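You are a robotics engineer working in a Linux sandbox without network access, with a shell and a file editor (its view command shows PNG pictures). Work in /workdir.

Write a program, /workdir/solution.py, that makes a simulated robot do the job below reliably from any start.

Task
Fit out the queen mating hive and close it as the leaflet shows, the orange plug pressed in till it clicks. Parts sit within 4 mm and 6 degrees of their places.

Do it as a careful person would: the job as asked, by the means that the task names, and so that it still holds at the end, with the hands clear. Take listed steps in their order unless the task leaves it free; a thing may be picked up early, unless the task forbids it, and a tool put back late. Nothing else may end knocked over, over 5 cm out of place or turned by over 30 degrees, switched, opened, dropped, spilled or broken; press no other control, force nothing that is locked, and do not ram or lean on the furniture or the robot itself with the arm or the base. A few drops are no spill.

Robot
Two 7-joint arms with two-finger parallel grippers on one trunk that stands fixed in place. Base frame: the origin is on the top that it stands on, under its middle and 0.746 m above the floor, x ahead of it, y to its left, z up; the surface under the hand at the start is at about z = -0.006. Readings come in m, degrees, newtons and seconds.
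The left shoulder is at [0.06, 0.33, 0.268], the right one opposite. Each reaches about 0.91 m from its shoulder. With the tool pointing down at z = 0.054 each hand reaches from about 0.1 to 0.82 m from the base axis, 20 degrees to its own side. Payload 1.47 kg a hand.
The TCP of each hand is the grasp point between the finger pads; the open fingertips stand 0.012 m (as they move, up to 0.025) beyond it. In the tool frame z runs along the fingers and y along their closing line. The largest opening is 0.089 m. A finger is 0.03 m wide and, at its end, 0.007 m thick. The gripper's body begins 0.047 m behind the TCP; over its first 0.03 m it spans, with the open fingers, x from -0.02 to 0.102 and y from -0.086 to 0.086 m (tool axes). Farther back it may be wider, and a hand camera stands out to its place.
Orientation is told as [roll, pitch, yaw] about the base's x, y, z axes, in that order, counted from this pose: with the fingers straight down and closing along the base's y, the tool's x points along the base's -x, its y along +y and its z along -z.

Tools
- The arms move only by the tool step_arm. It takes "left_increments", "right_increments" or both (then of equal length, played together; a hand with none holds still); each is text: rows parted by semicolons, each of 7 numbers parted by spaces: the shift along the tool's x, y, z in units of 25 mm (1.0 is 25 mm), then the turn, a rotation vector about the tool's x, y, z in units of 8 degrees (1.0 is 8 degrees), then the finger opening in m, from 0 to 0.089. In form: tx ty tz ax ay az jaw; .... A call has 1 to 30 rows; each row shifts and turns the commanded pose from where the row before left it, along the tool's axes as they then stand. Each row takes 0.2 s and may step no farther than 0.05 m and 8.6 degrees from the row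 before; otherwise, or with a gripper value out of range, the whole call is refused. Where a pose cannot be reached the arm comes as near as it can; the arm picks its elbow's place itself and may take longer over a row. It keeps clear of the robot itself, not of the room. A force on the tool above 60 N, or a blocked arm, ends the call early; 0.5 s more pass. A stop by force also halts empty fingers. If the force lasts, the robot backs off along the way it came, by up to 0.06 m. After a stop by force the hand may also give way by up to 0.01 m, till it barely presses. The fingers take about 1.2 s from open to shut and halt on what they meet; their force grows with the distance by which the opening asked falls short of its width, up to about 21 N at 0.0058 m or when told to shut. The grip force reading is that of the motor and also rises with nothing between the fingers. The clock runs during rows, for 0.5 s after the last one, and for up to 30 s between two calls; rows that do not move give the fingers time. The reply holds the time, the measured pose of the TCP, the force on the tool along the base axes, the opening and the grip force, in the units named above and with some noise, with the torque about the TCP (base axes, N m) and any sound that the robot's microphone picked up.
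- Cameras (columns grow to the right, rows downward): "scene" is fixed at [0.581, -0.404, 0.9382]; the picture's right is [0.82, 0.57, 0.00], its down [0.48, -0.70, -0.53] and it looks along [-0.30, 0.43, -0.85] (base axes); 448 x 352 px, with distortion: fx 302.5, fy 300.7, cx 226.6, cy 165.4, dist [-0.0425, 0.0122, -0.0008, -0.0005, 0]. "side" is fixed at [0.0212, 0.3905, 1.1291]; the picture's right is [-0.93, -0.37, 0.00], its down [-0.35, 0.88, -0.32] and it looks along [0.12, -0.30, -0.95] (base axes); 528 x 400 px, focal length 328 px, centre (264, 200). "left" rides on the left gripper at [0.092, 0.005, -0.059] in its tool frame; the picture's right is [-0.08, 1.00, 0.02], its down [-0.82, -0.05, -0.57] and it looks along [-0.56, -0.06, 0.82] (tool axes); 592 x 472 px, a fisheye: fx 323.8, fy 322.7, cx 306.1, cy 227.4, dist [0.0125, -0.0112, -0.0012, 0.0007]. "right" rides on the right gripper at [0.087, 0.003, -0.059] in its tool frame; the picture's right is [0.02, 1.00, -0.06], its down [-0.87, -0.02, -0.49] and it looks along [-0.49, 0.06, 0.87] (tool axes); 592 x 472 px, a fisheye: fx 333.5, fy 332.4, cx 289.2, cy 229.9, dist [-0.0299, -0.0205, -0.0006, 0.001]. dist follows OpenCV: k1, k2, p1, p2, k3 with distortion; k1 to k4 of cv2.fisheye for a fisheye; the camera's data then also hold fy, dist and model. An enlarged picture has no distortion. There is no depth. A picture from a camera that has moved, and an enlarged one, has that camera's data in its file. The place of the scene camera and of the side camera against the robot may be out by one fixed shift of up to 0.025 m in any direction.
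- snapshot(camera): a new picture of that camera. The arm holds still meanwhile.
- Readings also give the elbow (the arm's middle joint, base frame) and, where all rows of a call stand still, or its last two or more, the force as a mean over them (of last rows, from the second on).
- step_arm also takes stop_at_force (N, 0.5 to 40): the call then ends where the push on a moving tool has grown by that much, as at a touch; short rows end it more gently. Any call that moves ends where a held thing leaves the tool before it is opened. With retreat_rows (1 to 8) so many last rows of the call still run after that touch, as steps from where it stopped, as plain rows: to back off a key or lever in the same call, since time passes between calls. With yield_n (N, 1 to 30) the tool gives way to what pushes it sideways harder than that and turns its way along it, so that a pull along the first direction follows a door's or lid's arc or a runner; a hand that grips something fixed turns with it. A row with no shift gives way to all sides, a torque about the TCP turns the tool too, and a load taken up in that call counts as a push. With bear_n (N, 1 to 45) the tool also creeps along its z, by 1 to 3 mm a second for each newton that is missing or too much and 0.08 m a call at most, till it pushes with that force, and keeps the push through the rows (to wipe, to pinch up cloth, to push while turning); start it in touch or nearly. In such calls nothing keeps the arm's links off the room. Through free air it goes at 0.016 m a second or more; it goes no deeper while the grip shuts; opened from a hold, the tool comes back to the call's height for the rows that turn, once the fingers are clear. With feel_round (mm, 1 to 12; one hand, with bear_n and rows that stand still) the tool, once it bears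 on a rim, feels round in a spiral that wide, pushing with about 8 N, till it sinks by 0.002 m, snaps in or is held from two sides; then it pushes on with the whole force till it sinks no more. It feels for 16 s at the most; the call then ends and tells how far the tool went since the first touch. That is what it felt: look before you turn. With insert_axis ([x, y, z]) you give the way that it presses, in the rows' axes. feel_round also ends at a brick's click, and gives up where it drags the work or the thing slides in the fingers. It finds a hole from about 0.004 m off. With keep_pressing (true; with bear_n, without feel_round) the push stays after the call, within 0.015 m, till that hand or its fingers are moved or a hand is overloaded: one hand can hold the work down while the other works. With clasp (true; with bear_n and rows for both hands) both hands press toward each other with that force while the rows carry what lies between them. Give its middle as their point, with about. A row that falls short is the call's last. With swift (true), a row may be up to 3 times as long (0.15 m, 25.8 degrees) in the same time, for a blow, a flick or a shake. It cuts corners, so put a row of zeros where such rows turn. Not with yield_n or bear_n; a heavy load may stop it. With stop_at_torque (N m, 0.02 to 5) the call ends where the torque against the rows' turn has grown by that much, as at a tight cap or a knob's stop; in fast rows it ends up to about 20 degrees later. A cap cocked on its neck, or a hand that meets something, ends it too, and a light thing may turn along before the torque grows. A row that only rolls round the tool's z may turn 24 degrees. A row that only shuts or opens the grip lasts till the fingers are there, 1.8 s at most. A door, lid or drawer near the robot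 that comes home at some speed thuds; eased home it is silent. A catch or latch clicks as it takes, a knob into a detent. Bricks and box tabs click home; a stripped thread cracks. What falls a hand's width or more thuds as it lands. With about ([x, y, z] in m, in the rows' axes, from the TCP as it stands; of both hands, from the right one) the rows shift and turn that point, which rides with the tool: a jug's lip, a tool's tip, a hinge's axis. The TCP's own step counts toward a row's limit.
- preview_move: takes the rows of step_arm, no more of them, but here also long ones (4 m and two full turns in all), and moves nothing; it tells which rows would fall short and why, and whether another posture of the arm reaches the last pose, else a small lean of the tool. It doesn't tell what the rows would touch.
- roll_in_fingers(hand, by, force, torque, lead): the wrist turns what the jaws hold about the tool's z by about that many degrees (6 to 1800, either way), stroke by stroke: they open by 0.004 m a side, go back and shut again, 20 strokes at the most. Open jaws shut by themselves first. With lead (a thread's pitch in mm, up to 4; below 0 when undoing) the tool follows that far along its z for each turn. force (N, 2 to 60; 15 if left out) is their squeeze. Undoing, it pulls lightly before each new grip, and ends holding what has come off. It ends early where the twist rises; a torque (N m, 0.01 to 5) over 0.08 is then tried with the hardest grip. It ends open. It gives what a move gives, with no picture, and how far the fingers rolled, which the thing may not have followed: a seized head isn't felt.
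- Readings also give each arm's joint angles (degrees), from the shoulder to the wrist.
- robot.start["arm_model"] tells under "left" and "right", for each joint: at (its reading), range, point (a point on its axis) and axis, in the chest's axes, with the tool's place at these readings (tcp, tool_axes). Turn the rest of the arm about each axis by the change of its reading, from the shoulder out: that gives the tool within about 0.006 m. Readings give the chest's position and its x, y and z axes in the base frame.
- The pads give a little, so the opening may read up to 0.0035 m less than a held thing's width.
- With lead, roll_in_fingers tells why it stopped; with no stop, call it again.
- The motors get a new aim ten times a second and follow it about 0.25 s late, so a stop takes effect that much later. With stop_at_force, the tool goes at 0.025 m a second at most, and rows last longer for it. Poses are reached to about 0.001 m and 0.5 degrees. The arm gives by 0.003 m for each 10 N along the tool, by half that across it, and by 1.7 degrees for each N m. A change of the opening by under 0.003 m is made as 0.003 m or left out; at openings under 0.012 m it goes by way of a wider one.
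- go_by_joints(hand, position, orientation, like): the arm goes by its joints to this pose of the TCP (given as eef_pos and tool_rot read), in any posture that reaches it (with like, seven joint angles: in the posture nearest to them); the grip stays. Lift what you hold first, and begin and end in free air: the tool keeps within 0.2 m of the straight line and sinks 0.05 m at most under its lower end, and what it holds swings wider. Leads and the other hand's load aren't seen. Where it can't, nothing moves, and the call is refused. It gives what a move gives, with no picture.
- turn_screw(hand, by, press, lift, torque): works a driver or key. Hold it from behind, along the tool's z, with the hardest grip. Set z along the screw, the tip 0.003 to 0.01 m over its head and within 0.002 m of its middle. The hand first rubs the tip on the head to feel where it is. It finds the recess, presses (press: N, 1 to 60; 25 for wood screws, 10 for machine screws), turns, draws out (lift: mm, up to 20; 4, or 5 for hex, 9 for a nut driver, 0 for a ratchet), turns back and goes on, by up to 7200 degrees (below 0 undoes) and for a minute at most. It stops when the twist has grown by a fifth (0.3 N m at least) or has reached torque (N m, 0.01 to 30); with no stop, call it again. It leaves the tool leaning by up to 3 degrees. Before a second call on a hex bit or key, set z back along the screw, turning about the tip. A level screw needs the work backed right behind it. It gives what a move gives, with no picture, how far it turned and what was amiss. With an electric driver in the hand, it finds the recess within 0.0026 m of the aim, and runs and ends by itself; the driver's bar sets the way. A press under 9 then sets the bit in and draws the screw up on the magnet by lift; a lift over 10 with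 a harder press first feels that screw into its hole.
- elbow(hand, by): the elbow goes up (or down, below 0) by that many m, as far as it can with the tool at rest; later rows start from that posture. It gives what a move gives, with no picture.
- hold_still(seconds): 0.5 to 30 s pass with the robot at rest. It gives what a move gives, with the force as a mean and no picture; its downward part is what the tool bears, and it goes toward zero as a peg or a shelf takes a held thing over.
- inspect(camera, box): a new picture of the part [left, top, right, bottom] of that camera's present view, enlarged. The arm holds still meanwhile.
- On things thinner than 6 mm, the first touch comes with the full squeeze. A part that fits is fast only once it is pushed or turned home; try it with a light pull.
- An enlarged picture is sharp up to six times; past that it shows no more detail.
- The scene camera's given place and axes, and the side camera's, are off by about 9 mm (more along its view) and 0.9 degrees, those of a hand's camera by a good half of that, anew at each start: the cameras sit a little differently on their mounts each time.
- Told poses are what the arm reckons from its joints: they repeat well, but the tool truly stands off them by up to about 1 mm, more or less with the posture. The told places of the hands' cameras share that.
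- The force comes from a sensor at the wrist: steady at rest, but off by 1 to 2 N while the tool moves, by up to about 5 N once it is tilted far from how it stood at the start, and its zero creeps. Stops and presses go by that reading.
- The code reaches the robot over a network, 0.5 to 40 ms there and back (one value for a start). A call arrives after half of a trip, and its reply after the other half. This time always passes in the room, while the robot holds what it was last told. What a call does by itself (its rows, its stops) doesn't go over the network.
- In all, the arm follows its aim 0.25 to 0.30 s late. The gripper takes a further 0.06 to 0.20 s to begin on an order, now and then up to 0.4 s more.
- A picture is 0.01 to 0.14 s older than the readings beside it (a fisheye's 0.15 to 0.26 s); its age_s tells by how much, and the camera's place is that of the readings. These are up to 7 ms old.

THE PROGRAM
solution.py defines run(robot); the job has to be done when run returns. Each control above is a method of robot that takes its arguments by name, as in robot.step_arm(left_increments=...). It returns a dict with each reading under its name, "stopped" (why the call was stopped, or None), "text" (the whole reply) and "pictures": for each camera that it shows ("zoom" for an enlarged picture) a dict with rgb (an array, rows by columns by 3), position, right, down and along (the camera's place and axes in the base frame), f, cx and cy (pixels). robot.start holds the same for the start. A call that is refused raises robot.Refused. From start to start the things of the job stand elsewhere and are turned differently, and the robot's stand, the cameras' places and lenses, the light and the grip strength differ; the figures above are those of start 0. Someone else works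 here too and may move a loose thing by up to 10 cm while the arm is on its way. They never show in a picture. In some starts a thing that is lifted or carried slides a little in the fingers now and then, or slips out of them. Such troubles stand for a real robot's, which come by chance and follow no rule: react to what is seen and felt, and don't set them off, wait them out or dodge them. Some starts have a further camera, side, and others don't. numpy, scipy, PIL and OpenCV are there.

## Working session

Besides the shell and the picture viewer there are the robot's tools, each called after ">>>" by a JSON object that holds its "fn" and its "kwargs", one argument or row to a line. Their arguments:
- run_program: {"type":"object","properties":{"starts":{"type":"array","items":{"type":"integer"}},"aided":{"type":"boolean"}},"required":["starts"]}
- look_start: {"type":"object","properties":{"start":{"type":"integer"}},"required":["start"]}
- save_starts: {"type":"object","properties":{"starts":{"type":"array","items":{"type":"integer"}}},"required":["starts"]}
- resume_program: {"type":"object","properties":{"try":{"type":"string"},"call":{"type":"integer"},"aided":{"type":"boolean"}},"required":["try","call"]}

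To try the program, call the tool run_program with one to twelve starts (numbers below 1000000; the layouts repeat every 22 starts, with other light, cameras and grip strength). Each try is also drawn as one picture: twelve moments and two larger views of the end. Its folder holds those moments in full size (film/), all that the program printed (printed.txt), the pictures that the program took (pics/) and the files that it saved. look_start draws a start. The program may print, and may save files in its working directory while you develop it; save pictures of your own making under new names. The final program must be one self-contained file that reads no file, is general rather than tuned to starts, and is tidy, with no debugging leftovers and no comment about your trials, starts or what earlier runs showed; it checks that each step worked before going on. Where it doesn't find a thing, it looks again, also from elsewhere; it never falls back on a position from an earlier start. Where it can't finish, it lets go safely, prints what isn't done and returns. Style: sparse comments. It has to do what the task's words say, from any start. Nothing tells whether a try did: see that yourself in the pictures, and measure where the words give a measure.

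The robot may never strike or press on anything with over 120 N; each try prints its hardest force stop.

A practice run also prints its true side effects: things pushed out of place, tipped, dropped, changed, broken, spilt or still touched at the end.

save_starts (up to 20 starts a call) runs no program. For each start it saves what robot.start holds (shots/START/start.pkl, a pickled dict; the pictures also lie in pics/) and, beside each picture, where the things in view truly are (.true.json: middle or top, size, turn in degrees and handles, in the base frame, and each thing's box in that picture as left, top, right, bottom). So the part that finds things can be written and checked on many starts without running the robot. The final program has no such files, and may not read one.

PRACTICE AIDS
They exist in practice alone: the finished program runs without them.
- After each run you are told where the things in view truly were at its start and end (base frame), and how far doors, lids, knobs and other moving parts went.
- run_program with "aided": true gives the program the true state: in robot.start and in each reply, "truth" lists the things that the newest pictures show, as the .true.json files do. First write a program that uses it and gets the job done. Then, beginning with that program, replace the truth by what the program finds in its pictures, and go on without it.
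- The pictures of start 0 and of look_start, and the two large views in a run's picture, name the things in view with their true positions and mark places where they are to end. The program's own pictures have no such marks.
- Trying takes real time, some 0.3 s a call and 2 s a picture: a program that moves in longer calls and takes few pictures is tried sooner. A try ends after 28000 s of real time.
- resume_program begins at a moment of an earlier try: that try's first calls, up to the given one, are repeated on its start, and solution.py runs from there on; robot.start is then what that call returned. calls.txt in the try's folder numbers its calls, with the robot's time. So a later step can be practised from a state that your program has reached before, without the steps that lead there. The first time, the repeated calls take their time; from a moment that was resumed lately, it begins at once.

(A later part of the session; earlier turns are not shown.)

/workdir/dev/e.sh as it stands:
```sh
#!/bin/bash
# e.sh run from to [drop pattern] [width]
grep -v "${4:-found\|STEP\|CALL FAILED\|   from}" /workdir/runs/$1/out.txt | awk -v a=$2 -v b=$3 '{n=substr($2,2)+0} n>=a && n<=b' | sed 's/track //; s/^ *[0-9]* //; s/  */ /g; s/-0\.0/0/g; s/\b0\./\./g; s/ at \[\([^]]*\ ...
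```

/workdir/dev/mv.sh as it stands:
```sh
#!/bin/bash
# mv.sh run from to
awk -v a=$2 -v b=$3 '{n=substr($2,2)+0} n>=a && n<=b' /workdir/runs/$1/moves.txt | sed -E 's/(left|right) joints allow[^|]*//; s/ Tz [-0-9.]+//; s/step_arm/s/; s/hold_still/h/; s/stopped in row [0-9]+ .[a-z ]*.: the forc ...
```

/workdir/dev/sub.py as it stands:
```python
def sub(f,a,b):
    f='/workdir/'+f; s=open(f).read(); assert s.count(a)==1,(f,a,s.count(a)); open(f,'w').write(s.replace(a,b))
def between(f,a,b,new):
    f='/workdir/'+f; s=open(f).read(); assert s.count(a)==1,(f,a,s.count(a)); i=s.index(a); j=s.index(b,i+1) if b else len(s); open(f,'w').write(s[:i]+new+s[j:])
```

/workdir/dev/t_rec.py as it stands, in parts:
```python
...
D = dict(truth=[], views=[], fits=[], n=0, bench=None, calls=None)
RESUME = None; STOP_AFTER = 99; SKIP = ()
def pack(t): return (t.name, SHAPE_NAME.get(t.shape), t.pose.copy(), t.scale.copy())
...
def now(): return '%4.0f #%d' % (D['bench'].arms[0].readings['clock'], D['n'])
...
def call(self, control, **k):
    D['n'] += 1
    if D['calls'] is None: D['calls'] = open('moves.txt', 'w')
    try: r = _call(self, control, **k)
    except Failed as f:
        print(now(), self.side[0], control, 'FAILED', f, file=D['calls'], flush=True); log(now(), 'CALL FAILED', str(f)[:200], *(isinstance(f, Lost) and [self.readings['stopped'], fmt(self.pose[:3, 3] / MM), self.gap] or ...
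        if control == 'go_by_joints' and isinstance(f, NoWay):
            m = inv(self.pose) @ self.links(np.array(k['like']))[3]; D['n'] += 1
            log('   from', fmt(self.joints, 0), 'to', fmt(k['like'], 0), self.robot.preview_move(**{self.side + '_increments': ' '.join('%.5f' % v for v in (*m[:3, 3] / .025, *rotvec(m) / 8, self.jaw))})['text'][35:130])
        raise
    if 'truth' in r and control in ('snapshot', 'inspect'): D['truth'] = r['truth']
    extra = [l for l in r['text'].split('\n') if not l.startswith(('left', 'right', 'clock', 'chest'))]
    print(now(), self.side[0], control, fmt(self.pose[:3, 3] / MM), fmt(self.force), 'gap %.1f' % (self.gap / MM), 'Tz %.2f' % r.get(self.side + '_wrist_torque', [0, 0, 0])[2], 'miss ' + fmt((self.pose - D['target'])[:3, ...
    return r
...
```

```bash
cd /workdir && python3 - <<'E'
import sys; sys.path.insert(0,'dev')
from sub import *
sub('dev/t_rec.py',"    D['n'] += 1\n    if D['calls']","    if time.time() - D.setdefault('t0', time.time()) > LIMIT or self.readings['clock'] - D.setdefault('c0', self.readings['clock']) > LIMIT: log(now(), 'TIME UP'); raise KeyboardInterrupt\n    D['n'] += 1\n    if D['calls']")
sub('dev/t_rec.py',"RESUME = None;","LIMIT = 3000; RESUME = None;")
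E
F="found\|  track\|slipped\|STEP\|   from\|CALL\|scale"; dev/e.sh 029_start136 190 280 "" 100 | head -14; dev/mv.sh 029_start136 208 222 90; dev/mv.sh 029_start120 209 215 90; dev/e.sh 029_start120 202 215 "" 100
```

```text
#190 10 box .57 d [.5 -.4 .0] [.0 0 -.1] err [.6 -.4 -.3] y-.6 t0/0 
#190 11 stand .67 d [-.3 .0 .0] [0 0 0] err [-.3 -.2 -.4] y0.3 t0/0 
#190 12 excluder .47 d [1.1 -1.0 .0] [0 .0 0] err [.7 -.3 -1.7] y0.3 t0/0 
#190 RUMMAGE float True views 33-37 top .42 [.1 .2 .2] y0.0 t0/0 at 252 -133 41 None 24s
#190 PLAN 2 float left to box slant 0/0 drop 0 cost .1 
#196 13 float .46 d [0 -.4 0] [.0 .0 .1] err [.1 -.1 .2] y0.1 t0/0 
#199 14 float .51 d [.2 .3 0] [.0 0 .0] err [.3 .1 .2] y0.1 t0/0 
#210 15 box .45 d [-.7 .7 0] [0 0 .0] err [-.1 .3 -.3] y-.6 t0/0 
#210 16 float held .38 d [1.3 -.1 -1.3] [-.2 -.1 -.4] err [-.1 -1.2 -1.7] y-.9 t1/0 
#214 17 box .51 d [.0 -.2 0] [.0 0 .0] err [-.1 .1 -.3] y-.6 t0/0 
#214 18 float held .43 d [.5 -.1 -.2] [.1 0 .1] err [-.6 -1.0 -1.8] y-.2 t0/1 
#238 19 box .51 d [.0 .1 0] [.0 0 0] err [0 .2 -.3] y-.6 t0/0 
#238 20 float held .12 d [-2.6 -.1 3.1] [-.1 3.4 .9] err [-.5 -8.3 -.9] y0.1 t3/16 NOT SEEN
#261 21 box .51 d [-.2 .0 0] [.0 0 0] err [-.3 .2 -.3] y-.6 t0/0 
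 375 #208 l go_by_joints [351.1 -29.6 286.8] [0.2 0.4 -0.5] gap 11.6 
 376 #209 l h [351.0 -29.8 286.9] [0.2 0.3 -0.3] gap 11.6 
 376 #210 l snapshot [351.0 -29.8 286.9] [0.2 0.3 -0.3] gap 11.6 taken
 378 #211 l s [350.0 -27.8 250.9] [0.2 0.3 0.1] gap 11.6 miss [0.1 -0.0 -0.1]0.3 
 380 #212 l s [350.1 -27.7 226.0] [0.5 0.3 0.0] gap 11.6 miss [0.2 0.1 0.0]0.3 
 381 #213 l h [350.1 -27.7 226.4] [0.5 0.3 0.2] gap 11.6 
 381 #214 l snapshot [350.1 -27.7 226.4] [0.5 0.3 0.2] gap 11.6 taken
 384 #215 l s [350.3 -28.0 203.2] [0.5 0.4 0.0] gap 11.6 miss [0.2 -0.5 93.5]0.4 TOUCH
 384 #216 l s [351.6 -26.6 203.1] [0.3 0.2 -0.1] gap 11.6 miss [0.2 1.0 0.6]0.4 
 386 #217 l s [351.3 -27.5 202.8] [0.5 0.4 -0.1] gap 11.6 miss [0.6 0.1 93.1]0.4 TOUCH
 387 #218 l s [349.0 -27.0 202.4] [0.4 0.2 -0.1] gap 11.6 miss [0.1 0.5 -0.1]0.2 
 388 #219 l s [348.7 -27.5 201.3] [0.8 0.1 0.1] gap 11.6 miss [-0.8 0.0 91.6]0.2 TOUCH
 389 #220 l s [349.8 -27.7 202.6] [0.4 0.2 -0.2] gap 11.6 miss [-0.2 1.2 0.1]0.3 
 390 #221 l s [349.9 -27.9 201.2] [0.6 0.0 0.4] gap 11.6 miss [-0.2 0.3 91.5]0.1 TOUCH
 391 #222 l s [350.8 -26.3 202.4] [0.7 0.5 -0.2] gap 11.6 miss [0.6 -0.1 -0.1]0.3 
 394 #209 l h [276.6 -95.3 61.9] [0.8 2.1 0.6] gap 60.0 
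 394 #210 l inspect [276.6 -95.3 61.9] [0.8 2.1 0.6] gap 60.0 1.39 times; it has an f, cx 
 395 #211 l s [276.9 -95.2 62.9] [0.3 1.8 0.3] gap 15.6 miss [0.1 -0.4 0.3]0.2 
 397 #212 l s [276.6 -94.1 56.3] [0.1 2.2 0.4] gap 15.2 miss [-2.0 -9.0 31.1]0.3 TOUCH
 398 #213 l h [276.6 -94.2 56.6] [0.1 2.2 0.3] gap 15.2 
 398 #214 l s [276.6 -94.1 56.6] [0.2 2.2 0.2] gap 15.2 miss [0.0 0.1 0.0]0.0 
 399 #215 l s [276.7 -94.4 62.7] [0.5 2.0 0.1] gap 15.2 miss [-0.1 0.4 0.1]0.3 
#207 3 feeder .50 d [.8 .1 .0] [.0 0 .1] err [.4 -.1 .2] y26.7 t90/90 
#210 4 feeder .34 d [.5 1.1 .0] [0 .0 -.4] err [.9 1.1 .2] y26.3 t90/90 
#215 SAY feeder: the feeder is not between the fingers
```

```bash
cd /workdir && F="found\|  track\|slipped\|STEP\|   from\|CALL\|scale"; for s in 117 125 141 152; do echo == $s; dev/e.sh 029_start$s 0 9999 "$F" 120 | sed 's/ views [0-9-]*//; s/ top \(\.[0-9]*\) \(\[[^]]*\]\) y[^ ]*/ \1 \2/; s/ drop [0-9]*//; s/ [0-9]*s$//' | grep -v "PLAN.*box slant [0-9]\{1,2\}/[0-9]* cost \.\?[0-2]\?\.\?[0-9] $" | awk '{if (c[$2 ($2=="PLAN"?$4 $5 $7:$3 $4 ($2=="SAY"?$6 $7 $8:""))]++<2) print}' | head -21; done
```

```text
== 117
#128 DROP float .5 [365 -294 299]
#149 RUMMAGE float True .39 [1.0 -.2 1.5] t100/99 at 201 -307 4 None
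#149 PLAN 2 float HANDOVER w11 s40 left to box slant 90/15 cost 3.6 
#171 SAY float: the float is not where it was
#172 PLAN 3 float HANDOVER w11 s37 left to box slant 35/0 cost 4.1 
#269 SAY float: the float does not go in
#347 SAY float: the float does not go in
#349 PLAN 5 float left to box slant 27/27 cost 3.1 
#427 PLAN 6 float left to box slant 27/27 cost 3.1 
#445 SAY float: the float is not where it was
#466 RUMMAGE float False .20 [-63.8 70.6 -15.2] t119/0 at 404 -118 49 box
#511 RUMMAGE float False .21 [-57.8 -11.5 -27.9] t87/0 at 404 -118 49 box
#561 SAY float: the float is nowhere to be seen
#657 RUMMAGE float True .26 [-5.6 -225.2 37.2] t47/0 at 408 -258 84 None
#775 DROP excluder .7 [403 -145 294]
#796 RUMMAGE excluder True .58 [1.3 -.3 -.9] t87/89 at 392 -7 5 box
#796 PLAN 11 NONE
#796 SAY excluder: the excluder cannot be gripped where it lay
#815 RUMMAGE excluder True .65 [1.1 -.6 -1.5] t87/89 at 392 -8 5 box
#815 PLAN 12 NONE
#815 SAY excluder: the excluder cannot be gripped where it lay
== 125
#187 DROP feeder 1.0 [402 -136 291]
#207 RUMMAGE feeder True .63 [.3 -1.2 1.2] t0/0 at 403 -136 59 box
#249 DROP float 1.0 [432 -143 292]
#270 RUMMAGE float True .44 [.0 -.6 .1] t1/0 at 428 -142 59 box
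#319 DROP float .7 [382 -339 298]
#349 RUMMAGE float True .43 [-.8 -.6 -.2] t100/99 at 337 -318 10 None
#349 PLAN 5 float HANDOVER w8 s61 right to box slant 100/15 cost 4.5 
#411 SAY float: the float is not where it was
#428 RUMMAGE float False .23 [12.7 17.5 44.2] t90/0 at 374 -135 58 box
#476 RUMMAGE float False .14 [40.2 108.9 -14.4] t93/0 at 374 -134 58 box
#526 PLAN 6 float right to table slant 63/30 cost 4.9 
#530 SAY float: the float has something in its way
#559 SAY float: the float is not between the fingers
#579 PLAN 8 NONE
#587 SAY float: the float cannot be gripped where it lay
#682 PLAN 9 NONE
#682 SAY float: the float cannot be gripped where it lay
#715 SAY float: the float is not between the fingers
#739 SAY float: the right arm has no clear way
#872 SAY float: the float does not go in
#874 GAVE UP the float could not be put in its place
== 141
#207 DROP float .7 [359 233 297]
#228 RUMMAGE float True .28 [211.3 424.1 -31.3] t99/0 at 589 177 11 None
#228 PLAN 2 NONE
#238 SAY float: the float cannot be gripped where it lay
#258 RUMMAGE float False .17 [390.6 .2 55.8] t87/99 at 589 177 11 None
#300 RUMMAGE float False .18 [407.3 -60.5 81.7] t85/99 at 589 177 11 None
#354 RUMMAGE float True .27 [421.0 -60.6 80.0] t90/99 at 440 185 89 None
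#354 PLAN 3 float HANDOVER w8 s9 left to box slant 78/15 cost 4.0 
#367 SAY float: the float is not between the fingers
#485 PLAN 4 float HANDOVER w8 s9 left to box slant 78/15 cost 4.1 
#488 SAY float: the float is not where it was
#603 PLAN 5 float HANDOVER w8 s8 left to box slant 77/15 cost 5.0 
#616 SAY float: the float is not between the fingers
#681 PLAN 6 float HANDOVER w8 s7 left to box slant 78/15 cost 5.1 
#686 SAY float: the float is not where it was
#749 PLAN 7 NONE
#749 SAY float: the float cannot be gripped where it lay
#862 PLAN 8 float HANDOVER w8 s64 right to box slant 61/30 cost 6.2 
#1082 SAY float: the float is nowhere to be seen
#1084 GAVE UP the float could not be put in its place
#1101 DROP float .5 [379 -247 286]
== 152
#220 DROP feeder .0 [286 -229 283]
#244 RUMMAGE feeder True .67 [0 .7 .9] t0/0 at 287 -226 42 None
#296 DROP float 1.0 [365 211 285]
#323 RUMMAGE float True .44 [-.2 1.6 -1.2] t0/0 at 363 214 54 box
#364 DROP float .0 [528 168 285]
#384 RUMMAGE float True .54 [-1.9 .5 -.7] t99/99 at 516 96 3 None
#465 DROP excluder .5 [400 142 312]
#489 RUMMAGE excluder True .58 [-.2 1.1 .6] t0/0 at 468 137 41 None
#554 DROP frame .0 [433 -172 290]
#579 RUMMAGE frame True .49 [-.5 .8 .6] t89/89 at 432 -281 1 None
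#579 PLAN 9 frame HANDOVER w5 s29 left to box slant 90/15 cost 4.7 
#637 SAY frame: the frame is not where it was
#659 RUMMAGE frame True .54 [.4 .7 1.4] t0/0 at 428 -107 55 stand
#735 DROP frame .5 [433 184 311]
#756 PLAN 13 frame HANDOVER w5 s15 left to box slant 90/15 cost 4.2 
#895 DROP crown board .0 [189 735 219]
#917 RUMMAGE crown board True .57 [-1.0 .4 .0] t0/0 at 184 738 5 None
#943 PLAN 18 plug left to table slant 0/0 cost .1 
#955 SAY plug: stopped in row 1 (left hand): the force on the tool passed its limit at 60 N (the readings are from after
#960 PLAN 19 plug left to table slant 0/0 cost .0 
#963 SAY plug: the plug is not where it was
```

```bash
cd /workdir && ls && wc -l src/*.py && cat build.sh
```

```text
build.sh
dev
out.txt
pics
runs
shots
solution.py
src
start0
view
   99 src/a_geom.py
  159 src/b_shapes.py
  113 src/c1_view.py
  253 src/c2_find.py
  278 src/d_arm.py
  256 src/e_bench.py
  246 src/f_plan.py
  244 src/g_hand.py
   94 src/h_job.py
 1742 total
#!/bin/bash
# usage: build.sh [dev tails...]
cd /workdir
python3 - "$@" <<'PY'
import sys,glob
parts=[open(f).read().strip('\n') for f in sorted(glob.glob('src/*.py'))]+[open('dev/'+f+'.py').read() for f in sys.argv[1:]]
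open('solution.py','w').write('\n\n\n'.join(parts)+'\n')
PY
python3 -c "import solution"
```

```bash
cd /workdir && cat src/h_job.py
```

```text
# ---------------------------------------------------------------- the job

# In mm: each part's place in its host, the heights over it to look from, and how far above it it may be let go.
# Symmetry is the turn after which the part is the same.
Step = namedtuple("Step", "name place stages slack symmetry host", defaults=(180, "box"))
STEPS = [
    Step("feeder", (75, 0, 12.8), (120,), 5),
    Step("float", (75, 28.2, 15.8), (116,), 5, 90),
    Step("float", (75, -28.2, 15.8), (116,), 5, 90),
    Step("excluder", (41, 0, 13), (120, 21), 4.5),
    *(Step("frame", (x, 0, 19), (114, 21), 4.5) for x in FRAME_X),
    Step("lid", (76.4, 0, 118), (11,), 3),
    Step("crown board", (-34.7, 0, 118), (13,), 3),
    Step("plug", (0, 0, -20), (32,), 10, 30, "crown board"),
    Step("roof", (0, 0, 100), (32,), 8),
]


def find_again(bench, thing, host, seats):
    if thing is bench.box:
        bench.seek(thing)
    elif thing.host not in bench.arms:
        bench.recover(thing, host, seats[0])
    thing.pinched &= thing.host is bench.stand


def press_plug(bench, plug):
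    def clicked():
        return any(arm.clicks for arm in bench.arms)

    for down in presses(bench, plug.world((0, 0, PLUG.height)), bench.obstacles(plug))[:2]:
        with suppress(Failed):
            bear_down(bench, down, 10 if clicked() else 52, 0.05)
        back_off(bench)
        if clicked():
            return
    raise Lost(plug, "did not click")


def fit_part(bench, step):
    part = next(thing for thing in bench.things if thing.name == step.name and thing.host is not bench.box)
    host = next(thing for thing in bench.things if thing.name == step.host)
    place, stages, slack = (np.multiply(value, host.scale[0] * MM) for value in (step.place, step.stages, step.slack))
    seats = [shift(*place) @ turn(z=yaw) for yaw in range(0, 360, step.symmetry)]
    trouble = None
    for _ in range(18):
        try:
            if isinstance(trouble, Lost):
                find_again(bench, trouble.thing, host, seats)
            elif move := plan_move(bench, part, host, seats):
                if part.host is not move.arm:
                    take(bench, part, move)
                put(bench, part, move, *((stages, slack) if move.host is host else ([0.01], 0.005)))
            else:
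                if part.bottom < bench.level + 0.005:
                    drag_clear(bench, part)
                raise Lost(part, "cannot be gripped where it lay")
            if seated(part, host, seats) and not isinstance(trouble, Slipped):
                if part.shape is PLUG:
                    press_plug(bench, part)
                return
            trouble = None
        except Failed as failure:
            trouble = failure
            print(f"{step.name}: {trouble}")
            back_off(bench)
            if isinstance(trouble, Jammed):
                break
    raise Failed(f"the {step.name} could not be put in its place")


def clear_hands(bench):
    """Sets down whatever is still held, and parks the arms."""
    for part in [arm.held for arm in bench.arms if arm.held]:
        seats = [*free_seats(bench, part), *free_seats(bench, part, upright=False)]
        if move := best_move(bench, part, bench.table, seats):
            with suppress(Failed):
                put(bench, part, move, [0.01], 0.01)
    back_off(bench)
    for arm in bench.arms:
        with suppress(Failed):
            bench.park(arm)


def run(robot):
    bench, done = Bench(robot), 0
    try:
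        bench.survey()
        for step in STEPS:
            fit_part(bench, step)
            done += 1
    except Failed as trouble:
        print(f"Stopped: {trouble}. Not done: {', '.join(step.name for step in STEPS[done:])}.")
    clear_hands(bench)
```

```bash
cd /workdir && cat src/a_geom.py src/b_shapes.py
```

```text
"""Fits out the queen mating hive and closes it, in the order of the leaflet."""
import copy
import itertools
import re
from collections import namedtuple
from contextlib import contextmanager, suppress
from functools import cache, cached_property, partial

import cv2
import numpy as np
from scipy import linalg, ndimage, optimize, spatial
from scipy.spatial.transform import Rotation

MM = 0.001
UP = np.array([0.0, 0.0, 1.0])
FINGERS_DOWN = np.diag([-1.0, 1.0, -1.0, 1.0])


class Failed(Exception):
    """A step did not work."""


class NoWay(Failed):
    """An arm cannot get to a posture."""


class Jammed(Failed):
    """A part does not come out from between the stand's rails without force."""


class Lost(Failed):
    def __init__(self, thing, how="is not where it was"):
        super().__init__(f"the {thing.name} {how}")
        self.thing = thing


class Slipped(Lost):
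    """A part has left the fingers; even if it fell into its place, it is taken and set down anew."""


# ---------------------------------------------------------------- poses

def shift(x=0.0, y=0.0, z=0.0):
    pose = np.eye(4)
    pose[:3, 3] = x, y, z
    return pose


def turn(x=0.0, y=0.0, z=0.0):
    pose = np.eye(4)
    pose[:3, :3] = cv2.Rodrigues(np.radians([x, y, z]))[0]
    return pose


def inv(pose):
    back = np.eye(4)
    back[:3, :3] = pose[:3, :3].T
    back[:3, 3] = -pose[:3, 3] @ pose[:3, :3]
    return back


def squared(pose):
    exact = shift(*pose[:3, 3])
    exact[:3, :3] = Rotation.from_matrix(pose[:3, :3]).as_matrix()
    return exact


def carry(pose, points):
    return np.asarray(points) @ pose[:3, :3].T + pose[:3, 3]


def about(point, rotation):
    return shift(*point) @ rotation @ shift(*-np.asarray(point))


def rotvec(pose):
    return Rotation.from_matrix(pose[:3, :3]).as_rotvec(degrees=True)


def between(start, end, part):
    pose = start @ turn(*part * rotvec(inv(start) @ end))
    pose[:3, 3] += part * (end[:3, 3] - start[:3, 3])
    return pose


def heading(vector):
    return np.degrees(np.arctan2(vector[1], vector[0]))


def lean(pose):
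    return np.degrees(np.arccos(np.clip(pose[2, 2], -1, 1)))


def norm(vectors):
    return np.sqrt((np.asarray(vectors) ** 2).sum(-1))


def unit(vectors):
    return vectors / (norm(vectors)[..., None] + 1e-12)
# ---------------------------------------------------------------- shapes, in mm at nominal size

WOOD, BLUE, WHITE, GREY, BROWN, ORANGE, DARK = range(1, 8)


def mirror_x(block):
    return [block, (-block[1], -block[0], *block[2:])]


def mirror_y(block):
    return [block, (*block[:2], -block[3], -block[2], *block[4:])]


def slab(x, y, low, high, paint):
    return [(-x, x, -y, y, low, high, paint)]


def walls(inner, outer, low, high, paint):
    return (mirror_x((inner[0], outer[0], -outer[1], outer[1], low, high, paint))
            + mirror_y((-inner[0], inner[0], inner[1], outer[1], low, high, paint)))


class Shape:
    """Blocks (x0, x1, y0, y1, z0, z1, paint) and upright rounds (x, y, radius, z0, z1, paint)."""

    def __init__(self, blocks=(), rounds=()):
        self.blocks = np.array(blocks, float).reshape(-1, 7)
        self.rounds = np.array(rounds, float).reshape(-1, 6)
        hulls = [(x - r, x + r, y - r, y + r, low, high) for x, y, r, low, high, _ in rounds]
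        hulls = np.vstack([self.blocks[:, :6], np.reshape(hulls, (-1, 6))])
        self.low, self.high = hulls[:, 0::2], hulls[:, 1::2]
        self.height = self.high[:, 2].max()

    def paint(self, points):
        inside = ((points[:, None] > self.blocks[:, 0:6:2]) & (points[:, None] < self.blocks[:, 1:6:2])).all(-1)
        return (inside * self.blocks[:, 6]).max(1)

    @cached_property
    def creases(self):
        """Points along the outer edges and the borders of paints, each with its direction."""
        found = []
        for block, axis, (i, j) in itertools.product(self.blocks, range(3), np.ndindex(2, 2)):
            low, size, (along, u, v) = block[0:6:2], block[1:6:2] - block[0:6:2], np.roll(np.eye(3), -axis, 0)
            count = max(1, int(size[axis] / 3))
            points = low + size * (np.outer((np.arange(count) + 0.5) / count, along) + i * u + j * v)
            out_u, out_v = (2 * i - 1) * 0.2 * u, (2 * j - 1) * 0.2 * v
            ahead, *beside = (self.paint(points + a * out_u + b * out_v) for a, b in ((1, 1), (1, -1), (-1, 1)))
            shows = ((np.min(beside, 0) == 0) & (np.max(beside, 0) != block[6]) & (ahead != block[6]))
            found.append(np.hstack([points, np.tile(along, (count, 1))])[shows])
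        for x, y, radius, low, high, _ in self.rounds:
            angles = np.linspace(0, 2 * np.pi, int(3 * radius), endpoint=False)
            ring = np.column_stack([np.cos(angles), np.sin(angles), 0 * angles])
            found += [np.hstack([radius * ring + [x, y, z], np.cross(UP, ring)]) for z in (low, high)]
        return np.vstack(found)

    def edges(self, eye):
        found = [self.creases]
        for x, y, radius, low, high, _ in self.rounds:
            swing = np.degrees(np.arccos(min(1, radius / (norm(eye[:2] - [x, y]) + 1e-6))))
            for side in (swing, -swing):
                foot = radius * turn(z=heading(eye[:2] - [x, y]) + side)[:2, 0] + [x, y]
                found.append(np.reshape([(*foot, z, *UP) for z in np.arange(low + 1.5, high - 1, 2)], (-1, 6)))
        return np.vstack(found)

    def hides(self, eye, points):
        rays = points - eye + 1e-9
        near, far = (self.low + 0.2 - eye) / rays[:, None], (self.high - 0.2 - eye) / rays[:, None]
        enter, leave = np.minimum(near, far).max(-1), np.maximum(near, far).min(-1)
        for i, (x, y, radius, *_) in enumerate(self.rounds, len(self.blocks)):
            start, length = eye[:2] - [x, y], norm(rays[:, :2])
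            middle = -rays[:, :2] @ start / length ** 2
            half = np.sqrt(np.maximum((radius - 0.2) ** 2 - start @ start + (middle * length) ** 2, 0)) / length
            enter[:, i], leave[:, i] = np.maximum(enter[:, i], middle - half), np.minimum(leave[:, i], middle + half)
        return ((enter < leave) & (enter < 1) & (leave > 0)).any(1)


FRAME_X = (16, -18, -52, -86)
SPACERS = ((-105, -97.3), (-74.8, -63.1), (-40.9, -29.1), (-6.9, 4.8), (27, 35), (46.8, 105))
BOX = Shape(walls((111.5, 66.5), (118.4, 73.4), 12.8, 124, BLUE) + slab(118.4, 73.4, 0, 12.8, WOOD)
            + mirror_x((102.5, 111.5, -66.5, 66.5, 12.8, 118, WOOD))
            + mirror_y((-102.5, 102.5, 57.4, 66.5, 12.8, 108, WOOD))
            + [block for a, b in SPACERS for block in mirror_y((a, b, 57.4, 66.5, 108, 115.6, WOOD))
               + mirror_y((a + 2.4, b - 2.4, 57.4, 66.5, 115.6, 118, WOOD))]
            + mirror_x((118.4, 130.5, -60, 60, 86, 96, BLUE)) + [(-60, 0, -103.4, -73.4, 0, 10, WOOD)])
FEEDER = Shape(slab(25.3, 55.2, 0, 3, WHITE) + walls((22.4, 52.3), (25.3, 55.2), 3, 97, WHITE)
               + slab(22.4, 4, 3, 103, WHITE))
FLOAT = Shape(slab(20, 20, 0, 8, WOOD), [(0, 0, 6, 8, 96, WOOD)])
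EXCLUDER = Shape(slab(5, 65.5, 95, 101, WOOD) + slab(5, 56, 87, 95, WOOD) + slab(2, 56, 0, 87, GREY))
FRAME = Shape(slab(10, 65.5, 89, 95, WOOD) + slab(10, 55.7, 81, 89, WOOD) + slab(7, 52, 0, 6, WOOD)
              + mirror_y((-8.9, 8.9, 47, 52, 6, 81, WOOD)) + slab(4, 47, 6, 81, BROWN))
LID = Shape(slab(34, 65.5, 0, 8, WOOD), [(0, 0, 9.8, 8, 30, BROWN)])
CROWN = Shape(slab(75.5, 65.5, 0, 8, WOOD),
              [(-42, 0, 9.8, 8, 30, BROWN), (42, 0, 9.8, 8, 30, BROWN), (0, 0, 6, 7, 8.01, DARK)])
PLUG = Shape(rounds=[(0, 0, 2.5, 0, 6, WOOD), (0, 0, 4.7, 6, 19.6, WOOD), (0, 0, 5.5, 19.6, 29, ORANGE),
                     (0, 0, 10.8, 29, 44.5, ORANGE)])
ROOF = Shape(walls((121, 76), (129, 83.8), 0, 57.5, WHITE) + slab(129.8, 84.5, 57.5, 59.5, GREY)
             + slab(49.5, 10.3, 59.5, 82, BROWN))
BLOCK = Shape(slab(20, 19, 0, 38, WOOD))
LEAFLET = Shape(slab(216, 155, 0, 1, WHITE))
EASEL = Shape([(-214, 214, z / 1.73 - 72, 120, 0, z, WHITE) for z in range(20, 270, 40)])
STAND = Shape(mirror_x((125.5, 137, -77, 77, 0, 100, WOOD)) + mirror_y((-125.5, 125.5, 56, 69.3, 84, 100, WOOD)))
FOOT = Shape(slab(67, 67, 0, 12, GREY), [(0, 0, 62, 12, 30, WHITE), (0, 0, 50, 30, 150, WHITE)])
TABLE = Shape(slab(2000, 2000, -500, 0, WOOD))
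UNSEEN = Shape(slab(2000, 2000, -500, 140, WOOD) + [(600, 2000, -2000, 2000, 0, 290, WOOD)])
FULL_STAND = Shape([(x - 6, x + 6, -77, 77, 95, 100, WOOD) for x in np.linspace(-131, 131, 12)])
HANGING, VAGUE = (EXCLUDER, FRAME), (EASEL, FOOT)


class Thing:
    """A shape at a pose; its host is the stand, box or arm that bears it."""

    def __init__(self, name, shape, pose, scale=1.0):
        self.name, self.shape, self.pose, self.scale = name, shape, squared(pose), scale * np.ones(3)
        self.score = self.sureness = 0.0
        self.host, self.home, self.pinched, self.missed = None, self.pose, False, []

    def put(self, pose):
        return Thing(self.name, self.shape, pose, self.scale)

    def at(self, x=0.0, y=0.0, z=0.0):
        return self.pose @ shift(*np.array([x, y, z]) * self.scale * MM)

    def world(self, points):
        return carry(self.pose, np.asarray(points) * self.scale * MM)

    def local(self, points):
        return carry(inv(self.pose), points) / (self.scale * MM)

    @property
    def middle(self):
        return self.world((0, 0, self.shape.height / 2))

    @property
    def radius(self):
        return norm(self.outline() - self.middle).max()

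    @property
    def bottom(self):
        return self.world(self.shape.creases[:, :3])[:, 2].min()

    def distance(self, points):
        points = self.local(points)[..., None, :]
        gaps = np.maximum(self.shape.low - points, points - self.shape.high) * self.scale * MM
        return (norm(np.maximum(gaps, 0)) + np.minimum(gaps.max(-1), 0)).min(-1)

    def outline(self):
        ranges = zip(self.shape.low.min(0), self.shape.high.max(0))
        return self.world(list(itertools.product(*[np.linspace(a, b, 3) for a, b in ranges])))

    def edges(self, eye, others=()):
        """The edge points that show from the eye, and their directions."""
        edges = self.shape.edges(self.local(eye))
        points, along = self.world(edges[:, :3]), edges[:, 3:] @ self.pose[:3, :3].T
        for thing in (self, *others):
            rays, towards = unit(points - eye), unit(thing.middle - eye)
            hidden = rays @ towards > (unit(thing.outline() - eye) @ towards).min()
            hidden[hidden] = thing.shape.hides(thing.local(eye), thing.local(points[hidden]))
            points, along = points[~hidden], along[~hidden]
        return points, along
```

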